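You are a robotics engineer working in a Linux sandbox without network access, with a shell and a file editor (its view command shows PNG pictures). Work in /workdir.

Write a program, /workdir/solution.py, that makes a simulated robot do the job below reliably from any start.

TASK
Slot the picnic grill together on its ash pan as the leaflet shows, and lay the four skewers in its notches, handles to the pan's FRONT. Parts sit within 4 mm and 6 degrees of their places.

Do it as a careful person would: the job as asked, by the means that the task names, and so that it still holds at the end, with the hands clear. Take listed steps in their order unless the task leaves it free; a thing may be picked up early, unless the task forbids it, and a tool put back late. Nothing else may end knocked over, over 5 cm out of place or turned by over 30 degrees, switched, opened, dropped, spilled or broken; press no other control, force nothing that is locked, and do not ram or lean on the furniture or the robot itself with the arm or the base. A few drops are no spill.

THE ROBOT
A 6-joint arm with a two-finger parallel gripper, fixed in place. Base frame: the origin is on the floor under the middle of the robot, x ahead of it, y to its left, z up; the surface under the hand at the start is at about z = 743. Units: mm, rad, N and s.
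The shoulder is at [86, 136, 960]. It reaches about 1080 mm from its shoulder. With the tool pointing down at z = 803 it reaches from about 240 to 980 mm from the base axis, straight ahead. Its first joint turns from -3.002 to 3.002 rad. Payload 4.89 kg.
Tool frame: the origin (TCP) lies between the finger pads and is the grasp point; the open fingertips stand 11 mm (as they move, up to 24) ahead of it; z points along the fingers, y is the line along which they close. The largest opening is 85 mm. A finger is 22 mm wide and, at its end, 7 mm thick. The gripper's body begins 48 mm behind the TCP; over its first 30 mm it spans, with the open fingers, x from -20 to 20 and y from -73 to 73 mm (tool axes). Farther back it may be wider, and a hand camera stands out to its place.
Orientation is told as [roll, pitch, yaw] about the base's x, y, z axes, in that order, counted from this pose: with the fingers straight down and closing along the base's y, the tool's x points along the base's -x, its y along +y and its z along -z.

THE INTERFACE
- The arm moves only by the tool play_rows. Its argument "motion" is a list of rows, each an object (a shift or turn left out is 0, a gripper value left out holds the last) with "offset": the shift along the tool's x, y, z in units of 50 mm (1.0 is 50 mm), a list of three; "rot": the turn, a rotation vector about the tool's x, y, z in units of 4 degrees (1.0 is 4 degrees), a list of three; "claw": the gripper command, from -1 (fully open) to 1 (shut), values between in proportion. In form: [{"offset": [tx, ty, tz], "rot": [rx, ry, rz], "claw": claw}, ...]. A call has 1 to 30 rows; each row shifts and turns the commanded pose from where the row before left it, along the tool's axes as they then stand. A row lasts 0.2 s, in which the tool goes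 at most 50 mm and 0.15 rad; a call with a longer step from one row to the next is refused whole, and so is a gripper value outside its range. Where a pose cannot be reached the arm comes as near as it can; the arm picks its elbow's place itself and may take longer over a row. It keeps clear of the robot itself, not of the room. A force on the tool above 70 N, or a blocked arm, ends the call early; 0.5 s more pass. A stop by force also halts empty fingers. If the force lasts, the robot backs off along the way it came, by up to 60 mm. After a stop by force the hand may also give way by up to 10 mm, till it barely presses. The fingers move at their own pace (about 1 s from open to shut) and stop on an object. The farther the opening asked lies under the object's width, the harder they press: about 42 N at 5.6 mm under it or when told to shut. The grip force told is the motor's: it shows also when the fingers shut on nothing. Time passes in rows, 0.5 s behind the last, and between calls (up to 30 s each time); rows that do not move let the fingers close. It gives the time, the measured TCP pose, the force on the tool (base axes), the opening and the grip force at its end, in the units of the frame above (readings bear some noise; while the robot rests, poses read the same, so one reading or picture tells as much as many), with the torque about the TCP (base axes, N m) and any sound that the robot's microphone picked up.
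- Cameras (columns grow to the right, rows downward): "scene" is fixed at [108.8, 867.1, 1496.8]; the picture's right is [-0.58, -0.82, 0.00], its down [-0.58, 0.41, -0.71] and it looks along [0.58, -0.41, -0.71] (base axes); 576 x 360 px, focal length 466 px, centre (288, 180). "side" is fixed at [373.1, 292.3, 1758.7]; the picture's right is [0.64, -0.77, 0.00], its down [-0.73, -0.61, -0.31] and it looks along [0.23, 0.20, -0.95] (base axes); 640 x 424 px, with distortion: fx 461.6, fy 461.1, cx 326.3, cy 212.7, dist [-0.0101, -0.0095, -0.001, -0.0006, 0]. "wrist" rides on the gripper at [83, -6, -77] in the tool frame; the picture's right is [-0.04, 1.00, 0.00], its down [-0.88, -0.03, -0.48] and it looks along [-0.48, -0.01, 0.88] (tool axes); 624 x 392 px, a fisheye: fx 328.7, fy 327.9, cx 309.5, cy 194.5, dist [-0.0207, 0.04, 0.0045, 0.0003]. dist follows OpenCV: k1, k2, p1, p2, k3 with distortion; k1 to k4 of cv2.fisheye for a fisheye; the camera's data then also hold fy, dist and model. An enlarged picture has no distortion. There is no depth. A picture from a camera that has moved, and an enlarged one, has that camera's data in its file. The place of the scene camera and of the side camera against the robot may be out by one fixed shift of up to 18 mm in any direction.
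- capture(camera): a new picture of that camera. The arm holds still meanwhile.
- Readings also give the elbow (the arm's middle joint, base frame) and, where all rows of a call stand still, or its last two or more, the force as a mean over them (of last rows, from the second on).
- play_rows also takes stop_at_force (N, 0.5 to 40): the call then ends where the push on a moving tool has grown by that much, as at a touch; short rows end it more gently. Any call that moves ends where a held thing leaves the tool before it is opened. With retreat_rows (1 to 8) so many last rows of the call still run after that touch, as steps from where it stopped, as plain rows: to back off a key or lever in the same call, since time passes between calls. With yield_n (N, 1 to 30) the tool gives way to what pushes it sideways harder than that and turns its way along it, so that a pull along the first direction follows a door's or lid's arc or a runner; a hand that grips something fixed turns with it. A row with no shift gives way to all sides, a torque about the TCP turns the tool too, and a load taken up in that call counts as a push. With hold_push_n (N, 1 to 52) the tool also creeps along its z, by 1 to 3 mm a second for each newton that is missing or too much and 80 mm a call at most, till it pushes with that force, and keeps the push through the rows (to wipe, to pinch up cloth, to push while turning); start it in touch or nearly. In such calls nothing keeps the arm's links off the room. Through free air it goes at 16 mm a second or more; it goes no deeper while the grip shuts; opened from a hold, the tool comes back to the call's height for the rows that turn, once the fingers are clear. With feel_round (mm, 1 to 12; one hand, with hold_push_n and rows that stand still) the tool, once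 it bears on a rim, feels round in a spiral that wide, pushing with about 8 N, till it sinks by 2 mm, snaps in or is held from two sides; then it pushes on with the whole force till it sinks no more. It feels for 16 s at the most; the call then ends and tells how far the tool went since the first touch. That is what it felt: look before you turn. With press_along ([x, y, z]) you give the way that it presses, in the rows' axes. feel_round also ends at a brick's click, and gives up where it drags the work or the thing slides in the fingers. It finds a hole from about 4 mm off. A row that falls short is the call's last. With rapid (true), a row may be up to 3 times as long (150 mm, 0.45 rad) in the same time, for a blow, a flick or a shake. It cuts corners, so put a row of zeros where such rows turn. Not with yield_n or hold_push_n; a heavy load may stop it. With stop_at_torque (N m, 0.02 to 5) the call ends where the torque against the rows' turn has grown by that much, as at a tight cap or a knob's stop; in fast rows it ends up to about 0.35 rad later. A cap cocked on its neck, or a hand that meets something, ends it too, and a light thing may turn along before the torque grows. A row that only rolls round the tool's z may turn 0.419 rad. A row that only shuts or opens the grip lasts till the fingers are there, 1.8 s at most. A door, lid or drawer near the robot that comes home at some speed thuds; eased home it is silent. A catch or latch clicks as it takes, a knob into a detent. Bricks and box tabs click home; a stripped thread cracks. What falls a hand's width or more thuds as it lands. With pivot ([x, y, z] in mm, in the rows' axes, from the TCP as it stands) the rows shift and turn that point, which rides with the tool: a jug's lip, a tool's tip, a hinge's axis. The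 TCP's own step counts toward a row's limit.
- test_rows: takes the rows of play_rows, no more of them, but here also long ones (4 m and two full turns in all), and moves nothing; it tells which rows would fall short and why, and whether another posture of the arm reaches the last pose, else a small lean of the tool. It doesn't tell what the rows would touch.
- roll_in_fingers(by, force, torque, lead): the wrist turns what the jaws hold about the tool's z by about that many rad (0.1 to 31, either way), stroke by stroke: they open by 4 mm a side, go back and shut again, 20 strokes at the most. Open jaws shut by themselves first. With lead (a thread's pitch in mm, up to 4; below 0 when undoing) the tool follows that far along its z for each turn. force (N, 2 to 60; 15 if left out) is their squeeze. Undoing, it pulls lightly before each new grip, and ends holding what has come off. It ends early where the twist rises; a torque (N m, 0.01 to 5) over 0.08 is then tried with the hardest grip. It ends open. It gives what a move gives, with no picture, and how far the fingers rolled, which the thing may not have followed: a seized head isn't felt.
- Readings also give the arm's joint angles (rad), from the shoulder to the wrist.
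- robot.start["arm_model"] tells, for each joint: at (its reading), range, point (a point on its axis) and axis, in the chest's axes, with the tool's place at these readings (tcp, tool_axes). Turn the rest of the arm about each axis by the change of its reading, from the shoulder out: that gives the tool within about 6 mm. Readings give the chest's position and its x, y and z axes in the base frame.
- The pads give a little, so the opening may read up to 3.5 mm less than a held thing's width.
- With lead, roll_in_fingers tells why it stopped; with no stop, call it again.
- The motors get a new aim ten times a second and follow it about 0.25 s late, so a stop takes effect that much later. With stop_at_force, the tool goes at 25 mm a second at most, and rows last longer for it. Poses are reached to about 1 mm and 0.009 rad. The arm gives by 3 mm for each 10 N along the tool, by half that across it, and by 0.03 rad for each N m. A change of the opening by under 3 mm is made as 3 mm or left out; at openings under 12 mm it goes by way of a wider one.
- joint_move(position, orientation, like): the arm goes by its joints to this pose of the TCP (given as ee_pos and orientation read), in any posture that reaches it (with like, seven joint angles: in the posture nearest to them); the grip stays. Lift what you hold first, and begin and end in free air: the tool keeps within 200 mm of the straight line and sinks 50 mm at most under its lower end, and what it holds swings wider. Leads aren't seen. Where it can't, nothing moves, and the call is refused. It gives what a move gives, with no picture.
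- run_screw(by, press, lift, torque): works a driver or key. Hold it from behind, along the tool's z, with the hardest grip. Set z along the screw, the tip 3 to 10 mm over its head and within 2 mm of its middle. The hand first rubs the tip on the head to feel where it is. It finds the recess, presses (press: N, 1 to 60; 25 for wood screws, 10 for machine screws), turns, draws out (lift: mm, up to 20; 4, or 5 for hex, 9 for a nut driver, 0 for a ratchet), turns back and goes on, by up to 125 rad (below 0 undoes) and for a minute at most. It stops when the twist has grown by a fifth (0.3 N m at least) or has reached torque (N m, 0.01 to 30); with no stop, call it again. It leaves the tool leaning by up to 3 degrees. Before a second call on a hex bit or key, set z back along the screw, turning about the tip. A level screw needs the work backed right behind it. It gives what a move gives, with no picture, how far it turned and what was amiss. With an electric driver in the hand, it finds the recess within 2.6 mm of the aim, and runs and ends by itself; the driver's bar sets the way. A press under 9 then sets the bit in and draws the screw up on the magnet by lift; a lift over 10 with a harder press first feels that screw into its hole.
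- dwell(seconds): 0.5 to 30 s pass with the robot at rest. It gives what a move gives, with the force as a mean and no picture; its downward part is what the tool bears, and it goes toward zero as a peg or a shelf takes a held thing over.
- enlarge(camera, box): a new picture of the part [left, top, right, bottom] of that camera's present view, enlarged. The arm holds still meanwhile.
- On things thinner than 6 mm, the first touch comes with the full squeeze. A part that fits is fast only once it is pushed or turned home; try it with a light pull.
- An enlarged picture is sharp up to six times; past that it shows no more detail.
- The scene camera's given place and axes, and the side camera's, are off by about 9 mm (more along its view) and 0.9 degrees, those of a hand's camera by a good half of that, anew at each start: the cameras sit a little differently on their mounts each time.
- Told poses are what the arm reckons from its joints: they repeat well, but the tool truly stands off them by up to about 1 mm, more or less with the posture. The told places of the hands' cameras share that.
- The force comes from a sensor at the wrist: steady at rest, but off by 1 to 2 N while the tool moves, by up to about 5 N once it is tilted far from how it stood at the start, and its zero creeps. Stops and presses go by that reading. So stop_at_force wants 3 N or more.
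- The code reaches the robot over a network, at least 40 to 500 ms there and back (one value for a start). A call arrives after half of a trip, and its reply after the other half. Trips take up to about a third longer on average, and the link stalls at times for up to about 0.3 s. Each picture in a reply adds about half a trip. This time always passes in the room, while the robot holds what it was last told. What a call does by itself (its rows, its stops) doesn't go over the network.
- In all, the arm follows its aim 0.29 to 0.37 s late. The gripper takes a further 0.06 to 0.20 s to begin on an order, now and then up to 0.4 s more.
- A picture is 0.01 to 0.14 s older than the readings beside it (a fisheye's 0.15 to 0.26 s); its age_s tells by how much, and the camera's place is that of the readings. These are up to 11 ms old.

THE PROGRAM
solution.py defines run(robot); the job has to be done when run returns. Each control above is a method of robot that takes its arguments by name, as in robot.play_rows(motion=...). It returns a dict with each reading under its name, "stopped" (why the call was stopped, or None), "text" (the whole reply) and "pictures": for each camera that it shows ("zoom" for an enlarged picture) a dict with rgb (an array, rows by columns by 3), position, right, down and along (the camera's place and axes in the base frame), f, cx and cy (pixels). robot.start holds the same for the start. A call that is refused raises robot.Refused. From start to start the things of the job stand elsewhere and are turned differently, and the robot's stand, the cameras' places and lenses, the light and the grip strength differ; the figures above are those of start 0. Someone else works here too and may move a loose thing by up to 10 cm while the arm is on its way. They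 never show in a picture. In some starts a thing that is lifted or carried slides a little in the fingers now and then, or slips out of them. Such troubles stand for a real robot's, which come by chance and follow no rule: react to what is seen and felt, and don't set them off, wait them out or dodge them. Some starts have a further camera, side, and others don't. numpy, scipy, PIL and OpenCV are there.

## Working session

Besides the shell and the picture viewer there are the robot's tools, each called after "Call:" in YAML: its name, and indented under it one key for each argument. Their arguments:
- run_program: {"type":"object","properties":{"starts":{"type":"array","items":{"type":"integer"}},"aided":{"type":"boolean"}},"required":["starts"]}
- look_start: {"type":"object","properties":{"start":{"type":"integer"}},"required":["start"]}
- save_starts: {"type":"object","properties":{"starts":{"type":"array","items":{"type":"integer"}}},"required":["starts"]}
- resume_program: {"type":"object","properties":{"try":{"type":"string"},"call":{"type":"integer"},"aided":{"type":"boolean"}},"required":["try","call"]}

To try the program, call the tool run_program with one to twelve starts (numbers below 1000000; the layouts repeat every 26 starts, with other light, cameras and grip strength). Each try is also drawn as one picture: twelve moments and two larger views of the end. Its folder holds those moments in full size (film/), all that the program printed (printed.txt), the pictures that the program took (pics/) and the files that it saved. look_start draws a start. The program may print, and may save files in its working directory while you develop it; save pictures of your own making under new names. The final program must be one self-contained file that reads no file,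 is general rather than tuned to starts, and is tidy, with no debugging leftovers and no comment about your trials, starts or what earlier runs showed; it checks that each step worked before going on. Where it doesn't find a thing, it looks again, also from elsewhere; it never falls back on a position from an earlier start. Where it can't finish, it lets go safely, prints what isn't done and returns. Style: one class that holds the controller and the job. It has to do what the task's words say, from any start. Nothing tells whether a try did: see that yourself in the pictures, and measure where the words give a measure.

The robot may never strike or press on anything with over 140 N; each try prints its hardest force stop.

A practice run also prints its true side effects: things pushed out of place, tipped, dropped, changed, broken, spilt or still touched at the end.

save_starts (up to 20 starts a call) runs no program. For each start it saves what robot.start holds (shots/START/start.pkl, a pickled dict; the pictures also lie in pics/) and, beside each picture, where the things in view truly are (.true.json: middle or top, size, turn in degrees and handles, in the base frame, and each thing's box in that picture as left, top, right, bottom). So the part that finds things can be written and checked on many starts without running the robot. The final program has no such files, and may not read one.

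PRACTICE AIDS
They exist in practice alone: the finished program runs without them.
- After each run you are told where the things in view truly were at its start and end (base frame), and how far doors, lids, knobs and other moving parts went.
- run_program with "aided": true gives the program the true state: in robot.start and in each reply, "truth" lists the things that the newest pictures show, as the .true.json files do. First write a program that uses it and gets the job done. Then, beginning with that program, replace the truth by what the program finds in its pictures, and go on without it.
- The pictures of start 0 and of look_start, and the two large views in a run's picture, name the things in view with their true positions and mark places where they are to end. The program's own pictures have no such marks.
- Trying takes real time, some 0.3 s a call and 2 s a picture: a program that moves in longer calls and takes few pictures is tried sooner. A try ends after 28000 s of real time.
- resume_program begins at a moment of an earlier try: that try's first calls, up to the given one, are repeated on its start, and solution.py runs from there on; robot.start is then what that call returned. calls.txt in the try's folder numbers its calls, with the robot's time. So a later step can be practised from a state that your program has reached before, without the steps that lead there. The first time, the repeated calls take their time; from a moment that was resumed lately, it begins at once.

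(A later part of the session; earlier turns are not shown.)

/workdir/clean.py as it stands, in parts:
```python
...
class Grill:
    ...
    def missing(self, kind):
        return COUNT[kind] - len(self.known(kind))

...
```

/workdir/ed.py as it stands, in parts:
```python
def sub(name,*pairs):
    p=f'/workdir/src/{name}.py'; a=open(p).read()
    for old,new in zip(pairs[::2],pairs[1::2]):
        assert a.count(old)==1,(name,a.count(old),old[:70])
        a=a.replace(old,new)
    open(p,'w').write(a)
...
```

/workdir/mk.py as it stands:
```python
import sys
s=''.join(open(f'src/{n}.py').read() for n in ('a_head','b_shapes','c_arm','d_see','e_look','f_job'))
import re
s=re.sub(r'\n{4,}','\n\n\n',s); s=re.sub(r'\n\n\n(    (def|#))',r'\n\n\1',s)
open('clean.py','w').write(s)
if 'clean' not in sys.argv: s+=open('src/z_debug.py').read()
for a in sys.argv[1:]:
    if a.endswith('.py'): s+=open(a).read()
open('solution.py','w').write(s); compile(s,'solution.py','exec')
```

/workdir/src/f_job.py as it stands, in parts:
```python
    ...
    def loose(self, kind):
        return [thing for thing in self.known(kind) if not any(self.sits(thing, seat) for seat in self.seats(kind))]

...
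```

```bash
cd /workdir && cat src/e_look.py
```

```text
    # ------------------------------------------------------------------ looking round

    def shoot(self, points, camera="wrist"):
        """A view of these points, enlarged."""
        lens = self.lenses[camera]
        size = np.array(lens["rgb"].shape[1::-1])
        told = self.tool @ self.mount if camera == "wrist" else camera_frame(lens)
        uv = pixels(lens, at(inv(told @ self.camera_error[camera]), points))
        low = np.clip(uv.min(0) - 15, 0, size - 80)
        high = np.clip(uv.max(0) + 15, low + 80, size)
        reply = self.robot.enlarge(camera=camera, box=[int(v) for v in (*low, *high)])
        return self.develop(reply["pictures"]["zoom"], camera)

    def stand(self, eye, target, floor):
        """A tool pose that puts the hand's camera at the eye, or as near as may be, looking at the target."""
        sight, bulk, roll = unit(self.mount[:3, :3] @ [0, -0.1, 1]), self.bulk(), self.posture(self.tool)[1]
        for _ in range(40):
            R = Rotation.align_vectors([unit(target - eye)], [sight])[0].as_matrix()
            options = []
            for axes in R @ turn(np.outer(np.radians(range(0, 360, 10)), sight)):
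                pose, slant = frame(axes, eye - axes @ self.mount[:3, 3]), np.arccos(-axes[2, 2])
                pose[2, 3] += max(0, self.table + floor - at(pose, bulk)[:, 2].min())
                if slant < 0.9 and self.spare(pose) > 15:
                    options.append((3 * slant ** 2 + 0.3 * abs(self.posture(pose)[1] - roll), pose))
            if options:
                return min(options, key=lambda option: option[0])[1]
            eye = eye + 20 * unit(self.shoulder + 520 * unit((target - self.shoulder) * FLAT + 100 * Y) + 200 * Z - eye)
        raise RuntimeError("there is no place to look from")

    def look(self, points, *offsets, floor=HEADROOM + 15):
        """Views of the points from the hand, with its camera at these offsets from their middle."""
        middle, views = (points.min(0) + points.max(0)) / 2, []
        for offset in offsets:
            self.travel(self.stand(middle + offset, middle, floor))
            if not self.held:
                self.fingers(85)
            views.append(self.shoot(points))
        return views

    def region(self, spot, half):
        return corners([(spot[0] - half, spot[0] + half), (spot[1] - half, spot[1] + half), (self.table + 20, self.table + 50)])

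    def colours_at(self, view, points):
        uv = pixels(view.lens, at(inv(self.eye(view)), points)).astype(np.float32)
        return cv2.remap(view.lens["rgb"], uv[None], None, cv2.INTER_LINEAR, borderMode=cv2.BORDER_REPLICATE)[0]

    def calibrate(self, spot):
        """Measures the hand camera's true place roughly on the grate at this spot. Gives the views, if they served."""
        views = self.look(self.region(spot, 105), (-140, 0, 360), (0, 150, 170), (40, 0, 220), (-150, -30, 160), floor=70)
        grate, matches = None, []
        for view in views:
            self.things = []
            for found in self.find(GRATE, [view], 1, 0.4):
                grate = grate or found
                if found.pose[:3, 0] @ grate.pose[:3, 0] < 0:
                    found.pose = found.pose @ HALF_TURN
                self.fit(found, [view])
                matches += [SimpleNamespace(**{**vars(match), "thing": grate}) for match in self.matches([found], [view], 1.2)]
        if len(matches) >= 3:
            self.things = [grate]
            self.adjust({grate: views}, self.solve([grate], matches, FREE, "wrist", scatter=20))
            if self.fit(grate, views, ()) > 0.7 and abs(self.scale - 1) < 0.15:
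                self.right_end = grate.pose[1, 3] - 175
                self.tint["wrist"] = hue(self.colours_at(views[0], self.points(grate, GRATE.faces[:, :3])))
                return {grate: views}
        self.things, self.scale, self.camera_error["wrist"] = [], 1.0, np.eye(4)
        return {}

    def adjust(self, sightings, moved=0.0):
        """Refines the hand camera's place, the kit's scale and the table's height on things, each with its views."""
        for reach in (3, 2, 1.5):
            matches = [match for thing, views in sightings.items() for match in self.matches([thing], views, reach)]
            moved = self.solve(list(sightings), matches, FREE, "wrist", moved, 0.8)
        self.table = self.known(GRATE)[0].pose[2, 3] - BOARD * self.scale

    def enlist(self, camera):
        """Measures a fixed camera's true place on the known things, so that it can watch what the hand holds."""
        groups = [self.known(PAN), self.known(GRATE), self.known(END) + self.known(SIDE)]
        pairs = [(thing, view) for group in groups if group
                 for view in [self.shoot(np.vstack([self.points(thing) for thing in group]), camera)] for thing in group]
        self.camera_error[camera], moved = inv(self.best_move(pairs, pairs[0][1].told, [0.012] * 3 + [14] * 3)), 0.0
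        for reach in (5, 4, 3, 2, 2):
            matches = [match for thing, view in pairs for match in self.matches([thing], [view], reach)]
            moved = self.solve(self.things, matches, [1e-6] * 6, camera, moved)
        if sum(match.close.sum() for match in matches) > 0.35 * sum(len(match.seen) for match in matches) + 20:
            self.watchers.append(camera)

    def missing(self, kind):
        return COUNT[kind] - len(self.known(kind))

    def search(self, kinds, hint, patience=12):
        """Looks for the missing things of these kinds, farther and farther from the hint. Gives each find with its views."""
        grid, sightings = corners([(480, 640, 800), range(-200, 901, 180), [self.table]]), {}
        grid = grid[self.on_bench(grid) & (grid[:, 1] > self.right_end)]
        for spot in [hint, *sorted(grid, key=lambda spot: np.linalg.norm((spot - hint) * (2, 1, 0)))][:patience]:
            if not any(self.missing(kind) for kind in kinds):
                break
            views = self.look(self.region(spot, 140), *AROUND)
            for kind in kinds:
                sightings.update(dict.fromkeys(self.find(kind, views, self.missing(kind), CONVINCING[kind]), views))
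        return sightings

    def find_kit(self):
        """Finds the grate, the pan and the plates, and calibrates the hand's camera on them."""
        for x in (660, 580, 740):
            views = [self.look(self.region((x, y), 280), (-140, 0, 480))[0] for y in (600, 300, 0)]
            grates = self.find(GRATE, views[1:], 1, 0.3)
            if grates and (sightings := self.calibrate(grates[0].pose[:3, 3])):
                break
        else:
            raise RuntimeError("the grate wasn't found")
        spot = self.things[0].pose[:3, 3]
        for kinds in ([PAN], [SIDE, END]):
            spot = spot + 330 * Y
            for rough in self.find(kinds[0], views, 1, 0.25):
                self.things.remove(rough)
                spot = rough.pose[:3, 3] + (END in kinds) * 70 * Y
            sightings.update(self.search(kinds, spot, 4 if self.pan else 12))
            if not self.known(PAN):
                raise RuntimeError("the ash pan wasn't found")
            self.pan = self.known(PAN)[0]
        plates = [plate.pose for plate in self.known(END) + self.known(SIDE)]
        if not plates:
            raise RuntimeError("the plates weren't found")
        views = sightings.pop(self.pan)
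        self.adjust(sightings)
        spot = np.mean(plates, 0)[:3, 3] * FLAT + self.table * Z
        self.rack = Thing(kind=RACK, pose=frame(turn(Z * np.arctan2(plates[0][1, 0], plates[0][0, 0])), spot))
        self.last_seen = {END: spot, SIDE: spot}
        self.pan.pose[2, 3] = self.table
        self.fit(self.pan, views, (2, 1.5))

    def survey(self):
        """Finds the things of the job."""
        self.find_kit()
        grate, = self.known(GRATE)
        self.last_seen[SKEWER] = grate.pose[:3, 3] - 135 * self.away(grate)
        self.search([SKEWER], self.last_seen[SKEWER], 2)
        self.find_bare()
        self.find_front()
        self.travel(self.home)
        for camera in sorted(self.lenses.keys() - {"wrist"}):
            self.enlist(camera)

    def away(self, grate):
        """The level direction across the grate that leads away from the pan."""
        return unit(grate.pose[:3, 1] * FLAT) * np.sign(grate.pose[:3, 1] @ (grate.pose - self.pan.pose)[:3, 3])

    def find_bare(self):
        """Notes the places beside the board where there is bare table for a skewer to be laid on."""
        grate, = self.known(GRATE)
        away = self.away(grate)
        beside = frame(np.stack([np.cross(Z, away), -away, Z], 1), (grate.pose[:3, 3] + 128 * away) * FLAT + self.table * Z)
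        view, = self.look(at(beside, corners([(-140, 140), (-40, 40), [0]])), (-30, 150, 330))
        for place in (shifted(beside, -18 * away), shifted(beside, 18 * away)):
            colours = self.colours_at(view, at(place, corners([range(-140, 140, 2), range(-20, 20, 2), [0]])))
            patches = np.log(1 + colours.reshape(28, 5, 4, 5, 3).mean((1, 3)))
            if max(abs(np.diff(patches, axis=axis)).max() for axis in (0, 1)) < 0.15:
                self.bare.append(shifted(place, 12 * Z))

    def find_front(self):
        """Turns the pan's frame so that its x points away from the lettered wall."""
        if self.pan.pose[0, 0] < 0:
            self.pan.pose = self.pan.pose @ HALF_TURN
        wall = self.points(self.pan, corners([[-89.5], np.linspace(-54, 54, 216), np.linspace(4.5, 9, 4)]))
        for offset in ((-170, 0, 190), (-200, 60, 170), (-140, -60, 200)):
            view, = self.look(wall, self.pan.pose[:3, :3] @ offset, floor=80)
            light = self.colours_at(view, wall).mean(1).reshape(3, -1, 4)
            left, middle, right = abs(np.diff(light, axis=1)).mean((1, 2))
            if middle > left + right:
                return
        self.pan.pose = self.pan.pose @ HALF_TURN

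    def confirm(self, thing, views, sure=False):
        """Fits a known thing to new views. One that they don't show is forgotten, unless it is sure to be there."""
        before = thing.pose
        self.fit(thing, views, (12, 8, 5))
        self.best_fit(thing, [before, thing.pose], views)
        if self.settle(thing, views) > CONVINCING[thing.kind] - 0.1 and self.apart(thing) or sure:
            return True
        thing.pose = before
        self.forget(thing)
        return False

    def forget(self, thing):
        self.things.remove(thing)
        self.last_seen[thing.kind] = self.points(thing, thing.kind.middle)
        self.fallen |= {thing.kind} & SEATS.keys()

    def locate(self, thing):
        """Looks closely at a thing from two places where little hides it. Tells whether it is still there."""
        across = unit(np.cross(Z, thing.pose[:3, 0]))
        edges, middle = self.points(thing, thing.kind.edges[:, :3]), self.points(thing, thing.kind.middle)
        others = [other for other in self.things if other is not thing]
        offsets = {side: 255 * Z - 40 * X + side * across for side in (-220, -140, -80, 80, 140, 220)}
        merit = {side: 1 - self.covered(edges, middle + offset, others).mean() - abs(offset[1] + 30) / 1500 - abs(side) / 3000
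                 for side, offset in offsets.items()}
        sides = max(((a, b) for a in offsets for b in offsets if b - a > 130), key=lambda pair: merit[pair[0]] + merit[pair[1]])
        there = self.confirm(thing, self.look(self.points(thing), *(offsets[side] for side in sides)))
        if not there or np.linalg.norm(self.points(thing, thing.kind.middle) - middle) > 4:
            for other in self.loose(thing.kind):
                if other is not thing:
                    self.forget(other)
            self.search([thing.kind], middle, 1)
        return there

    def review_rack(self):
        """Looks at where the rack is and how the plates on it stand now."""
        spot = self.rack.pose[:3, 3]
        views = self.look(self.region(spot, 175), *AROUND)
        for kind in (SIDE, END):
            for plate in self.loose(kind):
                if np.linalg.norm((plate.pose[:3, 3] - spot) * FLAT) < 150:
                    self.confirm(plate, views)
            self.find(kind, views, self.missing(kind), CONVINCING[kind])
        if self.rack not in self.things:
            self.things.append(self.rack)
        self.follow([self.rack], views)
        self.confirm(self.rack, views)

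    def over_pan(self, point):
        return (abs(at(inv(self.pan.pose), point)[:2]) < self.scale * np.array([90, 125])).all()

    def on_pan(self):
        return [thing for thing in self.things
                if thing not in (self.pan, self.held) and self.over_pan(self.points(thing, thing.kind.middle))]

    def grill_stands(self, views):
        """Whether the views show the grill where it was last seen, as far as they show it at all."""
        return self.agreement([self.pan] + self.on_pan(), views, 0.5) > -5

    def inspect(self, kind):
        """Looks at the grill: where the pan is now, and the things of this kind that are on it."""
        on_pan, grill = self.on_pan(), corners([(-140, 100), (-135, 135), (0, 110)])
        for _ in range(3):
            views = self.look(self.points(self.pan, grill), (-170, -200, 290), (0, 0, 330))
            if self.grill_stands(views) or not self.follow([self.pan] + on_pan, views):
                break
        before = self.pan.pose
        if not self.confirm(self.pan, views, self.grill_stands(views)):
            self.search([PAN], before[:3, 3])
            if not self.known(PAN):
                raise RuntimeError("the ash pan can't be seen any more")
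            self.pan = self.known(PAN)[0]
            self.pan.pose = min((self.pan.pose @ twin for twin in PAN.twins), key=lambda pose: angle(pose, before))
        for thing in on_pan:
            thing.pose = self.pan.pose @ inv(before) @ thing.pose
        for thing in on_pan:
            if thing.kind is kind:
                self.confirm(thing, views)

    def showing(self, thing):
        """Tool poses near the present one in which a fixed camera has a good sight of the held thing; the best first."""
        options, middle, bulk = [], self.points(thing, thing.kind.middle), self.bulk()
        for camera, yaw, slant in product(self.watchers, (0, -0.5, 0.5, -1, 1), (0, -0.25, 0.25, -0.5, 0.5)):
            pose = about(middle, Z * yaw) @ about(middle, thing.pose[:3, 0] * slant) @ self.tool
            if yaw or slant:
                pose[2, 3] += max(0, self.table + HEADROOM - at(pose, bulk)[:, 2].min())
            ray = unit(self.lenses[camera]["position"] - middle)
            facing = abs(ray @ pose[:3, 1])
            wrist = at(pose, -self.hand_length * Z)
            arm = np.vstack([np.linspace(at(pose, -150 * Z), wrist, 4), np.linspace(wrist, self.elbow, 8)]) - middle
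            beside = np.linalg.norm(np.cross(arm, ray), axis=1).min()
            if self.spare(pose) > 15 and pose[0, 2] > -0.55:
                cost = abs(yaw) + abs(slant) + 8 * max(0, 0.45 - facing) + max(0, 130 - beside) / 40
                options.append((cost, camera, pose))
        return [option[1:] for option in sorted(options, key=lambda option: option[0])]

    def check_grip(self):
        """Measures how the held thing sits in the fingers now."""
        thing = self.held
        for camera, pose in self.showing(thing)[:9:3]:
            if angle(pose, self.tool) > 0.05 and not self.travel(pose):
                return
            views = [self.shoot(self.points(thing), camera)]
            if thing.kind in (GRATE, SKEWER):
                views.append(self.shoot(self.points(thing)))
            expected = self.points(thing)
            slides = [frame(turn(Y * swing), -drop * self.tool[2, :3] * (X + Z))
                      for swing, drop in product((0, -0.12, 0.12, -0.3, 0.3, -0.55, 0.55), (0, 9))]
            slides.append(self.best_move([*product([thing], views)], self.tool, [0, 0.5, 0, 10, 0, 14]))
            poses = [self.tool @ slide @ inv(self.grip) for slide in slides]
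            support = self.best_fit(thing, poses, views, (8, 5, 3, 2), [0.003, 0.15, 0.003, 10, 0.3, 10])
            slide, slid = inv(self.tool) @ thing.pose @ self.grip, np.linalg.norm(self.points(thing) - expected, axis=1).max() > 2.5
            if support > (0.48 if slid else 0.35):
                if slid:
                    self.grip = self.grip @ inv(frame(turn(twist(slide) * Y), slide[:3, 3] * (X + Z)))
                return
            thing.pose = self.tool @ inv(self.grip)
```

```bash
cd /workdir && cat src/f_job.py; cat src/z_debug.py
```

```text
    # ------------------------------------------------------------------ choosing a grip

    def skewer_grips(self, thing):
        """Grips on the handle or the blade, with the fingertips more or less far under it."""
        spots = ((-85, 14, 27, 0), (-85, 14, 19, 0.3), (-105, 14, 23, 3), (-20, 8, 15, 2.5), (-45, 8, 15, 3), (15, 8, 15, 3))
        for spot, tilt, roll, under in product(spots, STEPS[1::2] * 0.15, STEPS * 0.16, (15, 11, 5.5, 3)):
            x, width, opening = self.scale * np.array(spot[:3])
            R = turn(X * roll) @ turn(Y * tilt) @ DOWN
            up = abs(thing.pose[2, :3] @ R)
            depth = min(11, (under - up[:2] @ (11, 7 + width / 2)) / up[2])
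            bite = min(11, depth * np.cos(tilt) + 11 * abs(np.sin(tilt)))
            cost = tilt ** 2 + (3 if width > 10 else 50) * roll ** 2 + (11 - bite) ** 2 * width ** 2 / 6000 + 6 * (1 - up[2])
            if bite > 1.5:
                yield Way(spot[3] + cost, frame(R, x * X - (24 - depth) * R[:, 2]), width, opening, thing.pose, thing.pose)

    def tab_grips(self, thing, foot, width):
        """Grips on the grate's tab or an end plate's ledge, which stands along the z of the foot's frame."""
        for tilt in STEPS * 0.15:
            R = turn(Y * tilt) @ DOWN
            yield Way(3 * tilt ** 2, foot @ frame(R, (3 + abs(R[2]) @ (11, 0, 24)) * Z), width, 24, thing.pose, thing.pose)

    def face_grips(self, thing, foot, top, spots, width):
        """Grips on a plate's faces, at these spots of the edge that lies top mm up from the foot's frame.

        On their way from the entry to the grip, the fingers set a standing plate straight and raise a fallen one.
        """
        base = thing.pose @ foot
        now = lean(base)
        standing = abs(now) < 0.17
        for to in STEPS[3:8] * 0.045 if standing else {np.clip(now, -most, most) for most in (0.3, 0.6, 0.8, 1.0)}:
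            tip = to - now
            extra = 5 * tip ** 2 + standing * (30 * to ** 2 + 500 * max(0, abs(to) - abs(now)) ** 2)
            for x, bite, tilt in product(spots, (52, 44, 37, 31, 23, 17, 11), STEPS * 0.18) if abs(tip) < 0.85 else ():
                cost = extra + min(4, (x / 22) ** 2) + tilt ** 2 + 90 / bite - 90 / 52
                yield Way(cost, foot @ frame(turn(Y * tilt) @ DOWN, (x, 0, top + 24 - bite)), width,
                          width + max(20, 12 + bite * abs(np.tan(tip))),
                          base @ about((top - bite / 2) * Z, tip * X) @ inv(foot), base @ frame(turn(tip * X)) @ inv(foot))

    def edge_grips(self, thing):
        """Grips across a lying plate, from its top edge to the edge opposite."""
        section = self.scale * corners([[0], *thing.kind.boxes[0, 1:]])
        for roll, tilt, x, bite in product(STEPS * 0.08, STEPS[1::2] * 0.12, STEPS[3:8] * 6, (2.5, 8)):
            R = turn(-X * (lean(thing.pose) + roll)) @ turn(Y * tilt) @ DOWN
            _, across, along = (section @ R).T
            width = np.ptp(across)
            tcp = R @ (0, across.mean(), along.max() + bite - 11 * abs(np.tan(tilt)) - fingertips(width))
            if abs(R[1, 1]) < 0.5 and width < 84:
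                cost = 3 * roll ** 2 + 15 * tilt ** 2 + (x / 12) ** 2 + 3 * R[1, 1] ** 2 + 1 / bite + 6 / (85 - width)
                yield Way(cost, frame(R, tcp + (x - 11 * np.sign(tilt)) * X), width, min(width + 10, 85), thing.pose, thing.pose)

    def presses(self, thing):
        """Ways to set the shut fingertips on a lying plate."""
        for x, yaw, slant in product(STEPS[1::2] * 18, np.arange(12) * np.pi / 6, (0, -0.3, 0.3, -0.6, 0.6)):
            spot = self.points(thing, thing.kind.middle * 1.25 * Z + x * X)
            R = turn(Z * yaw) @ turn(Y * slant) @ DOWN
            tool = frame(R, spot + 3 * Z - R @ (11 * np.sign(-R[2, 0]), 0, 24))
            yield Way((x / 50) ** 2 + 4 * slant ** 2, inv(thing.pose) @ tool, 0, 0, thing.pose, thing.pose)

    def upside_down(self, kind):
        return about(self.scale * kind.middle, np.pi * Y)

    def grips(self, thing):
        """The ways to hold a thing."""
        s = self.scale
        if thing.kind is SKEWER:
            ways = [*self.skewer_grips(thing)]
        elif thing.kind is GRATE:
            ways = [*self.tab_grips(thing, frame(p=2 * s * Z), 4 * s)]
        else:
            top, legs = s * thing.kind.corners[:, 2].max(), (-62 * s, 62 * s) if thing.kind is END else (0, -25, 25)
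            ways = [*self.face_grips(thing, frame(), top, STEPS * 10, 2 * s), *self.edge_grips(thing),
                    *self.face_grips(thing, self.upside_down(thing.kind), top, legs, 2 * s)]
        if thing.kind is END:
            ways += self.face_grips(thing, shifted(self.upside_down(END), -6.5 * s * Y), 83 * s, [0], 15 * s)
            ways += self.tab_grips(thing, frame(turn(X * np.pi / 2), (0, -s, 54 * s)), 2 * s)
        return [way._replace(grip=way.grip @ spin) for way in ways for spin in (frame(), HALF_TURN)]

    def room(self, tool, opening, cloud):
        """How far the open hand stays from these points at a tool pose and on its way there from above."""
        poses = [tool, tool @ frame(p=-25 * Z)] + [shifted(tool @ BACK, rise * Z) for rise in (0, 35, 70, 105)]
        points = np.vstack([at(inv(pose), cloud) for pose in poses])
        points = points[(abs(points[:, 0] - 35) < 95) & (abs(points[:, 1]) < 90) & (points[:, 2] < 35)]
        return (gaps(points, gripper_boxes(opening)) + np.clip(points[:, 2] / 12, -5, 0)).min(initial=99)

    def way_out(self, thing, way):
        """The direction in which a thing is lifted from its place."""
        if thing.kind is SKEWER:
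            return -(way.pose @ way.grip)[:3, 2]
        return way.pose[:3, 2] if way.pose[2, 2] > 0.9 else unit(Z - (way.pose @ way.grip)[:3, 2])

    def failures(self, pose):
        return sum(np.linalg.norm((pose - tried)[:3, 3]) < 14 for tried in self.tried)

    def plan(self, thing, goals, ways=None):
        """The best way to hold a thing and bring it to one of the goals (cost, pose), or None."""
        others = [other for other in self.things if other is not thing]
        cloud = np.vstack([self.points(other, other.kind.cloud) for other in others])
        near, *beside = (cloud[(self.gap(cloud, Thing(kind=thing.kind, pose=pose)) < 200) & (cloud[:, 2] > pose[2, 3] - 130)]
                         for pose in [thing.pose] + [goal for _, goal in goals])
        own, edges = self.points(thing, thing.kind.cloud), self.points(thing, thing.kind.edges[:, :3])
        floor = self.table + (BOARD * self.scale + 2 if own[:, 2].min() > self.table + 6 else 1)
        raised = near[near[:, 2] > min(own[:, 2].min(), floor) + 3]
        best = SimpleNamespace(cost=30.0, goal=None)
        for way in sorted(ways or self.grips(thing), key=lambda way: way.cost):
            if way.cost + min([cost for cost, _ in goals], default=99) >= best.cost - 0.1:
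                break
            entry, tool, out, by_edges = way.entry @ way.grip, way.pose @ way.grip, self.way_out(thing, way), way.width > 30
            lowest = min(at(tool, outline(way.width))[:, 2].min(), at(entry, outline(way.opening))[:, 2].min())
            if not handy(tool) or lowest < floor - 8 * by_edges:
                continue
            cost = way.cost + 6 / max(self.spare(entry, tool, shifted(tool, 30 * out)) - 1.5, 1e-3)
            cost += 2 * self.failures(tool)
            ends = [(more + 12 / max(self.spare(end, shifted(end, RISE[thing.kind] * Z)), 1e-3) + 0.05 * abs(self.posture(end)[1]),
                     goal, around) for (more, goal), around in zip(goals, beside)
                    if cost + more < best.cost and handy(end := goal @ way.grip)]
            least = min([end[0] for end in ends], default=99)
            if cost + least >= best.cost or not by_edges and self.room(entry, way.opening, own) < 1:
                continue
            around = raised if by_edges else near
            sweep = [(-11, 11), (way.width / 2 - 1, way.opening / 2), (-40, fingertips(way.width))]
            cost += cramp(self.room(entry, way.opening, around)) + 10 * (gaps(at(inv(entry), around), paired([sweep])) < 0).any()
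            cost += 3 * (thing.kind is SKEWER and self.covered(edges + 3 * out, 1e6 * out, others).any())
            for more, goal, around in ends:
                if cost + more < best.cost:
                    more += cramp(self.room(goal @ way.grip, release(way), around))
                    if cost + more < best.cost:
                        best = SimpleNamespace(**way._replace(cost=cost + more)._asdict(), goal=goal, thing=thing)
        return None if best.goal is None else best

    def effort(self, thing, goals):
        plan = self.plan(thing, goals)
        return plan.cost if plan else 99

    # ------------------------------------------------------------------ handling

    def take(self, plan):
        """Closes the fingers on a thing. Tells whether they hold it."""
        entry = plan.entry @ plan.grip
        self.fingers(plan.opening)
        if not self.travel(entry @ BACK):
            return False
        self.aim = self.tool
        self.feel(entry)
        off = (inv(entry) @ self.tool)[:3, 3]
        if np.linalg.norm(off) < 9:
            self.line(self.tool)
            self.unladen += self.strain()
            if plan.thing.pose[2, 2] > 0.985 and angle(plan.pose, plan.thing.pose) > 0.02:
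                self.feel(plan.pose @ plan.grip @ frame(p=off * (X + Z)))
            self.fingers(0)
            rise = (plan.pose @ plan.grip - entry)[2, 3]
            if rise > 3:
                self.feel(shifted(self.aim, (rise + 4) * Z), 15)
                self.line(self.aim)
            if 0.5 * plan.width < self.width < plan.width + 2.5:
                self.held, self.grip = plan.thing, plan.grip @ frame(p=off * (X + Z))
                return True
        self.let_go(plan.opening)
        return False

    def let_go(self, opening):
        self.held = None
        self.fingers(opening)
        self.line(self.aim @ BACK, step=10)

    def lift(self, plan):
        """Lifts the held thing clear of its place, freeing it where it is caught. Tells whether it came."""
        first, out, heavy = self.aim, self.way_out(plan.thing, plan), 6.4 * self.scale ** 2
        for _ in range(14 if plan.thing.kind is GRATE else 6):
            if plan.thing.kind in (END, SIDE) and plan.pose[2, 2] > 0.9:
                self.give_way(at(plan.pose, 12 * Z))
            top = shifted(self.aim, out * (35 - out @ (self.aim - first)[:3, 3]))
            came = self.line(top, step=1.5, stop_at_force=float(np.clip(heavy + 0.5 + self.strain()[0, 2], 3, 30)))
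            if not self.held or came and -self.strain()[0, 2] < heavy:
                return bool(self.held)
            if plan.thing.kind is GRATE and not self.over_pan(plan.pose[:3, 3]):
                away = self.away(plan.thing)
                self.ease_out(shifted(first, away * min(14, away @ (self.tool - first)[:3, 3])), away)
                plan.pose = plan.thing.pose
        self.feel(shifted(self.aim, out * (out @ (first - self.aim)[:3, 3])), 15)
        return False

    def give_way(self, foot):
        """Lets the held plate turn and shift till it no longer binds in the slot at its foot."""
        for _ in range(4):
            force, moment = self.strain()
            across = self.tool[:3, 1]
            moment += np.cross(self.tool[:3, 3] - foot, force) / 1000
            moment -= across * (across @ moment)
            if np.linalg.norm(moment) < 0.15 and abs(across @ force) < 2:
                break
            self.line(shifted(about(foot, 0.025 * moment) @ self.aim, 0.05 * across * (across @ force)))

    def shift_grip(self, pose):
        self.fingers(14)
        self.line(pose)
        self.fingers(0)

    def ease_out(self, rest, away):
        """Draws a grate that is caught under the skewer rails slowly away, bearing on its tab so that the board stays."""
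        self.line(rest, step=2)
        self.shift_grip(shifted(rest, 11 * Z))
        for seconds in [0.5] * 4 + [15] * 16:
            lack = np.clip(0.25 * (self.strain(seconds)[0] - 28 * Z + 12 * away * (seconds > 1)), -4, 4)
            if away @ (self.tool - rest)[:3, 3] > 15 or not self.line(shifted(self.aim, away * (away @ lack) + Z * lack), step=1):
                break
        self.line(self.tool, step=2)
        self.shift_grip(shifted(rest, (self.tool - rest)[:3, 3] * FLAT))

    def bring(self, plan):
        """Carries the held thing to just above its goal, minding where the grill is and how the thing sits in the fingers."""
        rise = RISE[plan.thing.kind] * Z
        if not self.travel(shifted(plan.goal, rise + 20 * Z) @ self.grip):
            return False
        if self.over_pan(plan.goal[:3, 3]):
            if plan.thing.kind is not GRATE and not self.grill_stands([self.shoot(self.points(self.pan))]):
                before = self.pan.pose
                self.inspect(None)
                plan.goal = self.pan.pose @ inv(before) @ plan.goal
            if self.held:
                self.check_grip()
        above, self.aim = shifted(plan.goal, rise) @ self.grip, self.tool
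        near = angle(above, self.tool) < 0.2 and np.linalg.norm((above - self.tool)[:2, 3]) < 25
        if not (self.held and (self.feel(above) if near else self.travel(above))):
            return False
        self.aim = self.tool
        return self.line(above)

    def put(self, plan):
        """Lowers the held thing onto its goal, with a circling if it catches. Tells whether it got down."""
        depth = RISE[plan.thing.kind] + (0 if plan.thing.kind is SKEWER else 5)
        for circling in (0, 1.5, 2.5, 1.5, 2.5):
            if self.held and self.bring(plan):
                above = self.aim
                self.play([shifted(above, turn(Z * down) @ X * min(circling, max(0, depth - down - 7) / 4) - down * Z)
                           for down in [*range(0, depth, 1 if circling else 5), depth, depth]], stop_at_force=8)
                if self.held and (self.tool - plan.goal @ self.grip)[2, 3] < (7 if self.over_pan(plan.goal[:3, 3]) else 25):
                    return True
                self.feel(above, 15)
        return False

    def move(self, plan):
        """Brings a thing to its goal; one that won't go in is put back."""
        taken = self.take(plan)
        if not (taken and self.lift(plan)):
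            self.tried.append(plan.pose @ plan.grip)
        elif not self.put(plan) and self.held:
            self.travel(shifted(plan.pose, 35 * self.way_out(plan.thing, plan)) @ self.grip)
            self.feel(plan.pose @ self.grip)
        if taken:
            if not self.held:
                self.forget(plan.thing)
            self.let_go(release(plan))

    def drag(self, plan):
        """Slides a lying plate to its goal under the fingertips."""
        self.fingers(0)
        self.tried.append(plan.goal)
        if self.travel(plan.pose @ plan.grip @ BACK):
            self.feel(plan.pose @ plan.grip @ frame(p=10 * Z), 6)
            if np.linalg.norm((self.tool - plan.pose @ plan.grip)[:3, 3]) < 11:
                self.line(shifted(self.aim, (plan.goal - plan.pose)[:3, 3]), step=5, hold_push_n=8)
            self.aim = self.tool
            self.let_go(0)
            self.forget(plan.thing)
            self.last_seen[plan.thing.kind] += (plan.goal - plan.pose)[:3, 3] * 0.7

    def make_room(self):
        """Lays aside the skewers that the finished grill would leave hard to take."""
        for skewer in sorted(self.known(SKEWER), key=lambda skewer: np.linalg.norm((skewer.pose - self.pan.pose)[:3, 3]))[:2]:
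            for _ in range(4):
                present, goals = self.things, [(0, seat) for seat in self.seats(SKEWER)]
                now = self.effort(skewer, goals)
                self.things = present + [Thing(kind=kind, pose=seat) for kind in (END, SIDE) for seat in self.seats(kind)]
                later, self.things = self.effort(skewer, goals), present
                if later < now + 1.2 or skewer not in self.things or not self.locate(skewer):
                    break
                plan = self.plan(skewer, self.open_goals(skewer, self.bare, self.known(SKEWER)))
                if plan:
                    self.move(plan)

    def draw_rack(self, far):
        """Draws the rack a little nearer by a plate that stands in it, for a plate that is hard to reach."""
        self.drawn += 15
        for plate in self.known(END):
            if plate is not far and np.linalg.norm((plate.pose - far.pose)[:3, 3]) < 100 and self.locate(plate):
                toward = plate.pose[:3, 1] * FLAT * np.sign(plate.pose[:3, 1] @ (self.shoulder - plate.pose[:3, 3]))
                plan = self.plan(plate, [(0, shifted(plate.pose, 15 * toward))])
                if plan and self.take(plan):
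                    self.line(shifted(self.aim, 15 * toward), step=1, stop_at_force=25)
                    self.let_go(plan.opening)
                    self.review_rack()
                break

    # ------------------------------------------------------------------ the job

    def seats(self, kind):
        return [self.pan.pose @ frame(seat[:3, :3], self.scale * seat[:3, 3]) for seat in SEATS[kind]]

    def sits(self, thing, seat):
        """Whether a thing sits in this seat. A skewer that lies only just well enough is laid once more."""
        leeway = 2.8 if thing.kind is SKEWER and thing.tries < 2 else 3.5
        off = np.linalg.norm((thing.pose - seat)[:3, 3] * (1, 1, 0.6))
        return off < leeway and any(angle(thing.pose @ twin, seat) < leeway / 60 for twin in thing.kind.twins)

    def free_seats(self, kind):
        return [seat for seat in self.seats(kind) if not any(self.sits(thing, seat) for thing in self.known(kind))]

    def loose(self, kind):
        return [thing for thing in self.known(kind) if not any(self.sits(thing, seat) for seat in self.seats(kind))]

    def open_goals(self, thing, places, others, cost=0):
        """The places that none of the others lies across, as goals for a thing; the first are the cheapest."""
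        clouds = [self.points(other, other.kind.cloud) for other in others if other is not thing]
        return [(cost + rank / len(places), place @ twin) for rank, place in enumerate(places)
                if all(self.gap(cloud, Thing(kind=thing.kind, pose=place)).min() > 8 for cloud in clouds)
                for twin in thing.kind.twins if twin[2, 2] > 0]

    def props(self, kind, slopes):
        """Places where a plate can lie on the rack, its foot against one pair of blocks and its top raised by the next.

        Each is given as the poses, at these slopes, from which it settles there.
        """
        run = 43 if kind is END else 15
        for rack, y, side in product(self.known(RACK), (0, 65, -65), (1, -1)):
            ahead = rack.pose[:3, 0 if kind is END else 1] * side
            flat = np.stack([np.cross(Z, ahead), -Z, -ahead], 1)
            if ahead[0] > -0.5:
                yield [frame(flat @ turn(X * slope),
                             self.points(rack, (0, y, max(12, 35 - (2 * run + 5) * np.tan(slope)))) + self.scale * run * ahead)
                       for slope in slopes]

    def slides(self, thing, goals):
        """Where a lying plate can be slid to, each place with the effort of getting it from there to one of the goals."""
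        pose, places = thing.pose, []
        inner = self.points(thing, 0.88 * thing.kind.cloud[::7] + 0.12 * thing.kind.middle) + 4 * Z
        front = min(other.pose[0, 3] for other in [self.pan] + self.known(RACK)) - 135
        for heading in np.arange(12) * np.pi / 6:
            way = turn(Z * heading) @ unit(pose[:3, 0] * FLAT)
            for far in range(2, 136, 2):
                thing.pose = shifted(pose, far * way)
                if any(self.gap(inner + far * way, other).min() < 0 for other in self.things if other is not thing):
                    break
                if far in (24, 70, 134) and inner[:, 0].mean() + far * way[0] > front:
                    places.append((far / 60 + 10 * self.failures(thing.pose) + self.effort(thing, goals), thing.pose))
        thing.pose = pose
        return places

    def goals(self, thing):
        """Where a loose thing may go: to a free seat, or else to a place where it can be gripped anew."""
        kind, pose, plates = thing.kind, thing.pose, self.known(END) + self.known(SIDE)
        seats, stops = self.open_goals(thing, self.free_seats(kind), self.known(kind)), []
        if kind is SKEWER:
            stops = self.open_goals(thing, self.bare, self.known(SKEWER), 8)
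        elif kind in (END, SIDE) and pose[2, 2] < 0.95:
            for prop in self.props(kind, (0.25, 0.05, -0.15) if kind is END else (0.55, 0.4)):
                thing.pose, places = prop[0], [place @ face for place in prop for face in (frame(), HALF_TURN)]
                stops += self.open_goals(thing, places, plates, 4 + self.effort(thing, seats))
            thing.pose = pose
            stops += self.open_goals(thing, [place @ self.upside_down(kind) for place, in self.props(kind, [0.58])], plates, 16)
        elif kind is END:
            stops = [(8, seat @ HALF_TURN) for _, seat in seats]
        return seats + stops

    def fetch(self, kind):
        """Makes one attempt at bringing a loose thing of this kind to a free seat, or nearer to it."""
        if self.missing(kind):
            self.search([kind], self.last_seen[kind], 2 if self.loose(kind) else 12)
        if kind in (END, SIDE) and any(plate.pose[2, 2] < 0.95 for plate in self.loose(kind)):
            self.review_rack()
        if not self.loose(kind):
            return
        far_first = kind is END and sum(plate.pose[2, 2] > 0.95 and plate.tries < 6 for plate in self.loose(END)) == 2
        if far_first or len(self.loose(kind)) == 1:
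            thing = max(self.loose(kind), key=lambda plate: np.linalg.norm(plate.pose[:3, 3] - self.shoulder))
        else:
            thing = min(self.loose(kind), key=lambda thing: min(30, self.effort(thing, self.goals(thing))) + thing.tries)
        thing.tries += 1
        if not (self.locate(thing) and thing in self.loose(kind)):
            return
        goals = self.goals(thing)
        plan, slide = self.plan(thing, goals), None
        cost = plan.cost if plan else 99
        if kind in (END, SIDE) and abs(thing.pose[2, 1]) > 0.8 and cost > 12.5:
            slide = self.plan(thing, self.slides(thing, goals), self.presses(thing))
        if slide and slide.cost < cost - 1:
            self.drag(slide)
        elif far_first and cost > 5 and self.drawn < (30 if thing.tries < 4 else 45):
            self.draw_rack(thing)
        elif plan:
            self.move(plan)

    def job(self):
        steps = list(SEATS)
        try:
            self.survey()
            self.make_room()
            for kind in SEATS:
                for _ in range(COUNT[kind] + 12):
                    if self.free_seats(kind):
                        self.fetch(kind)
                        self.inspect(kind)
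                if self.free_seats(kind):
                    raise RuntimeError(f"{len(self.free_seats(kind))} {kind.name}(s) couldn't be seated")
                steps.remove(kind)
            print("The grill is built and the four skewers lie in its notches.")
        except (RuntimeError, self.robot.Refused) as trouble:
            if self.held:
                self.feel(shifted(self.tool, (self.table - self.points(self.held)[:, 2].min()) * Z))
                self.let_go(30)
            print(f"Not done: {', '.join(kind.name for kind in steps)}; {trouble}.")


def run(robot):
    Grill(robot).job()


# ---- practice only
import pickle, time, traceback
LOG = open("log.txt", "w", buffering=1)
STATE = Thing(t=0, n=0, calls=0, truth=[], depth=0, quiet=0, reply={})
def log(*a):
    print(f"{STATE.t:.0f}#{STATE.calls}", *a, file=LOG)
def fm(v, d=1):
    return "[" + " ".join(f"{x:.{d}f}" for x in v) + "]"
def terr(g, th):
    c = g.points(th, th.kind.middle)
    l = [t for t in STATE.truth if {'skewer': 'flat skewer'}.get(th.kind.name, th.kind.name) in t['name']]
    o = f"{th.kind.name[:3]} s{getattr(th, 'support', 0):.2f} t{np.degrees(np.arccos(np.clip(th.pose[2, 2], -1, 1))):.0f}"
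    if not l: return o + " @" + fm(c, 0)
    t = min(l, key=lambda t: np.linalg.norm(c - t['centre'])); per = 360 if th.kind in (END, SKEWER) else 180
    dy = (np.degrees(np.arctan2(th.pose[1, 0], th.pose[0, 0])) - t['yaw'] - (90 if th.kind in (PAN, SKEWER, RACK) else 0) + per / 2) % per - per / 2
    return o + f"/{t['tilt']} e{fm(c - t['centre'])} y{dy:.1f}"
def wrap(name, after=None, quiet=False):
    f = getattr(Grill, name)
    def w(g, *a, **k):
        t0 = time.process_time(); r = f(g, *a, **k); dt = time.process_time() - t0
        try: m = after(g, r, *a)
        except Exception as e: m = "dbgerr " + repr(e)
        if m is not None: log(name, m, f"cpu{dt:.0f}" if dt > 8 else "")
        return r
    setattr(Grill, name, w)
def dump(g, view, points, camera="wrist"):
    STATE.n += 1
    lens = dict(view.lens); lens["rgb"] = cv2.imencode(".png", lens["rgb"])[1]
    st = {k: v for k, v in vars(g).items() if k not in ("robot", "lenses", "things", "pan", "rack", "held", "last_seen", "chance", "fallen")}
    pickle.dump(dict(lens=lens, camera=camera, state=st, truth=STATE.truth, call=STATE.calls,
                     lenses={c: {k: v for k, v in l.items() if k != "rgb"} for c, l in g.lenses.items()},
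                     things=[(t.kind.name, t.pose, t is g.held) for t in g.things]), open(f"v{STATE.n:03d}.pkl", "wb"))
def seat_err(g, th):
    E = min((inv(s) @ th.pose @ tw for s in g.seats(th.kind) for tw in th.kind.twins), key=lambda E: np.linalg.norm(E[:3, 3]) + angle(E, np.eye(4)))
    return f"seat{fm(E[:3, 3])} a{np.degrees(angle(E, np.eye(4))):.1f}" if np.linalg.norm(E[:3, 3]) < 50 else ""
wrap("shoot", dump)
wrap("find", lambda g, r, kind, views, *a: f"v{STATE.n} {kind.name} " + "; ".join(terr(g, t) for t in r))
wrap("calibrate", lambda g, r, *a: f"{bool(r)} scale {g.scale:.3f} table {g.table:.1f} " + "; ".join(terr(g, t) for t in g.things)
     + str([(round(t['size'][0] / 270, 3), t['foot_top_z'][0]) for t in STATE.truth if 'ash' in t['name']]))
wrap("enlist", lambda g, r, c: f"v{STATE.n} {c} {c in g.watchers} {fm(g.camera_error[c][:3, 3])} {fm(np.degrees(twist(g.camera_error[c])))}")
wrap("find_front", lambda g, r: f"v{STATE.n} {fm(g.pan.pose[:3, 0], 2)} {fm(g.pan.pose[:3, 3])}")
wrap("confirm", lambda g, r, th, *v: f"v{STATE.n} {r} {terr(g, th)} {seat_err(g, th) if th.kind in SEATS else ''}")
wrap("take", lambda g, r, p: f"{p.thing.kind.name} {r} cost {p.cost:.1f} G{fm(p.grip[:3, 3], 0)} z{fm(p.grip[:3, 2], 2)} lean {lean(p.thing.pose):.2f} to {lean(p.pose):.2f} goal {lean(p.goal):.2f} open {p.opening:.0f} spare {g.spare(p.pose @ p.grip):.0f} "
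     f"off{fm((inv(p.pose @ p.grip) @ g.tool)[:3, 3])} w{g.width} g{STATE.reply.get('gripper_force')} F{fm(g.force)}")
wrap("fingers", lambda g, r, o: f"shut {g.width}" if o == 0 and not 1.7 < g.width < 2.4 and not g.held else None)
wrap("lift", lambda g, r, p: None if r else f"{r} F{fm(g.force)}")
wrap("ease_out", lambda g, r, rest, away: fm((g.tool - rest)[:3, 3]) + fm(g.force))
wrap("grill_stands", lambda g, r, v: None if r else f"v{STATE.n} {r}")
wrap("find_bare", lambda g, r: str(len(g.bare)))
wrap("effort", lambda g, r, th, *a: f"{r:.1f}" if not g.on_pan() or g.missing(END) < 0 else None)
wrap("strain", lambda g, r, *a: fm(r[0]) + fm(r[1], 2) + fm(g.tool[:3, 3]) if g.held and g.held.kind is not SKEWER else None)
Grill.force = property(lambda g: g.wrench[0])
import sys
wrap("plan", lambda g, r, th, *a: None if r or sys._getframe(2).f_code.co_name == "effort" else f"NONE {len(a)} {terr(g, th)}")
wrap("drag", lambda g, r, p: f"cost {p.cost:.1f} by {fm((p.goal - p.pose)[:3, 3], 0)}")
wrap("check_grip", lambda g, r: f"v{STATE.n} " + (f"{terr(g, g.held)} G{fm(g.grip[:3, 3])} z{fm(g.grip[:3, 2], 2)}" if g.held else "lost"))
wrap("put", lambda g, r, p: f"{r} left{fm((g.tool - p.goal @ g.grip)[:3, 3])} F{fm(g.force)} held {bool(g.held)}")
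wrap("travel", lambda g, r, goal, *a: None if r else f"STOP {fm((g.tool - goal)[:3, 3], 0)} F{fm(g.force)}")
wrap("feel", lambda g, r, goal, *a: None if r or np.linalg.norm((g.tool - goal)[:3, 3]) < 9 else f"STOP {fm((g.tool - goal)[:3, 3], 0)} F{fm(g.force)} M{STATE.reply.get('moment')}")
for name in ("draw_rack",):
    wrap(name, lambda g, r, *a: str(r))
KNOWN = ('t', 'ee_pos', 'orientation', 'wrist_force', 'moment', 'width', 'gripper_force', 'joint angles', 'elbow', 'chest position', 'chest axes', 'mean force', "joints allow a turn about the tool's z of", 'stops so far')
def run(robot):
    class W:
        start, Refused = robot.start, robot.Refused
        def __getattr__(s, n):
            def call(**k):
                o = getattr(robot, n)(**k); STATE.calls += 1
                STATE.t = o.get('t', STATE.t)
                if o.get('truth') and n == 'enlarge': STATE.truth = o['truth']
                if n != 'enlarge':
                    STATE.reply = o
                    ex = [l[:110] for l in o['text'].split('\n') if l.split(':')[0] not in KNOWN and "row's line" not in l]
                    if ex: log('!!', ex, o['ee_pos'])
                return o
            return call
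    g = Grill(W())
    try: g.job()
    except Exception: log(traceback.format_exc()); print(traceback.format_exc()[-600:])
    if robot.start.get('truth'):
        pickle.dump(STATE.truth, open("end.pkl", "wb"))
    import resource; log("END cpu", round(time.process_time()), "mem", resource.getrusage(0).ru_maxrss // 1000)
```

```bash
cd /workdir && cat ed.py && cat t21.py && python3 - <<'E'
import ed
ed.sub('f_job','''        if not self.loose(kind):
            return
''','''        self.vain_searches = 0 if self.loose(kind) or not self.missing(kind) else self.vain_searches + 1
        if self.vain_searches > 2:
            raise RuntimeError(f"{self.missing(kind)} {kind.name}(s) can't be found")
        if not self.loose(kind):
            return
''')
ed.sub('c_arm','self.unladen, self.drawn = np.zeros((2, 3)), 0.0','self.unladen, self.drawn, self.vain_searches = np.zeros((2, 3)), 0.0, 0')
E
python3 mk.py
```

```text
def sub(name,*pairs):
    p=f'/workdir/src/{name}.py'; a=open(p).read()
    for old,new in zip(pairs[::2],pairs[1::2]):
        assert a.count(old)==1,(name,a.count(old),old[:70])
        a=a.replace(old,new)
    open(p,'w').write(a)
def method(name,meth,text):
    import re
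    p=f'/workdir/src/{name}.py'; a=open(p).read()
    m=re.search(rf'    def {meth}\(.*?(?=\n    def |\n    # ---|\n\ndef |\Z)',a,re.S); assert m,meth
    open(p,'w').write(a[:m.start()]+text.strip('\n')+('\n' if text else '')+a[m.end()+(0 if text else 1):])
# offline test of the search for fallen things
from r import *
import re,os
def cases():
    out=[]
    for d in sorted(glob.glob('runs/01[89]_*')+glob.glob('runs/02*')):
        if not os.path.exists(d+'/log.txt'): continue
        on=False; seen=[]; neg=0
        for l in open(d+'/log.txt'):
            on|='DROP' in l or 'left the' in l
            m=re.search(r' find v(\d+) (end plate|side plate)',l)
            if on and m:
                n=int(m.group(1)); ds=[raw(d[5:],k) for k in (n-2,n-1,n)]; kind=KINDS[m.group(2)]; s=ds[2]['state']['scale']
                if any(x['camera']!='wrist' for x in ds): continue
                known=[at(p,s*kind.middle) for k,p,h in ds[2]['things'] if k==kind.name]
                T={tuple(t['centre']):t for x in ds for t in tru(x['truth'],kind) if all(np.linalg.norm(c-t['centre'])>12 for c in known)}
                def inside(x,c):
                    l=x['lens']; uv=pixels(l,at(inv(camera_frame(l)),[c]))[0]; return 40<uv[0]<2*l['cx']-40 and 40<uv[1]<2*l['cy']-40
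                vis=[c for c in T if sum(inside(x,c) for x in ds)>=2]
                if vis and all(np.linalg.norm(np.array(vis[0])-c)>8 for c in seen): seen.append(vis[0]); out.append((d[5:],n,kind.name,list(T),True))
                elif not vis and ' e[' in l and neg<3: neg+=1; out.append((d[5:],n,kind.name,list(T),False))
    return out
def one(c):
    run,n,k,T,pos=c; g,v=load(run,n-2,n-1,n); g.fallen={KINDS[k]}; t=time.process_time(); f=g.find(KINDS[k],v,1,CONVINCING[KINDS[k]])
    r='none' if not f else 'ok' if any(np.linalg.norm(g.points(f[0],f[0].kind.middle)-c)<7 for c in T) else 'FALSE'
    return run,n,k[:3],pos,r,f and round(f[0].support,2),round(time.process_time()-t)
if __name__=='__main__':
    if not os.path.exists('fallen.pkl'): pickle.dump(cases(),open('fallen.pkl','wb'))
    C=pickle.load(open('fallen.pkl','rb')); cv2.setNumThreads(1)
    import multiprocessing as mp,collections
    R=mp.Pool(2).map(one,C,1)
    print(collections.Counter((r[3],r[4]) for r in R),'cpu',np.mean([r[-1] for r in R]).round(1),'weak',sorted(float(r[5]) for r in R if r[4]=='ok')[:8])
    print(' '.join(f'{r[0][1:3]}_{r[0][9:]}:{r[1]}{r[2][0]}{"+" if r[3] else "-"}{r[5] or ""}' for r in R if r[4]=='FALSE' or r[3] and r[4]!='ok'))
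```

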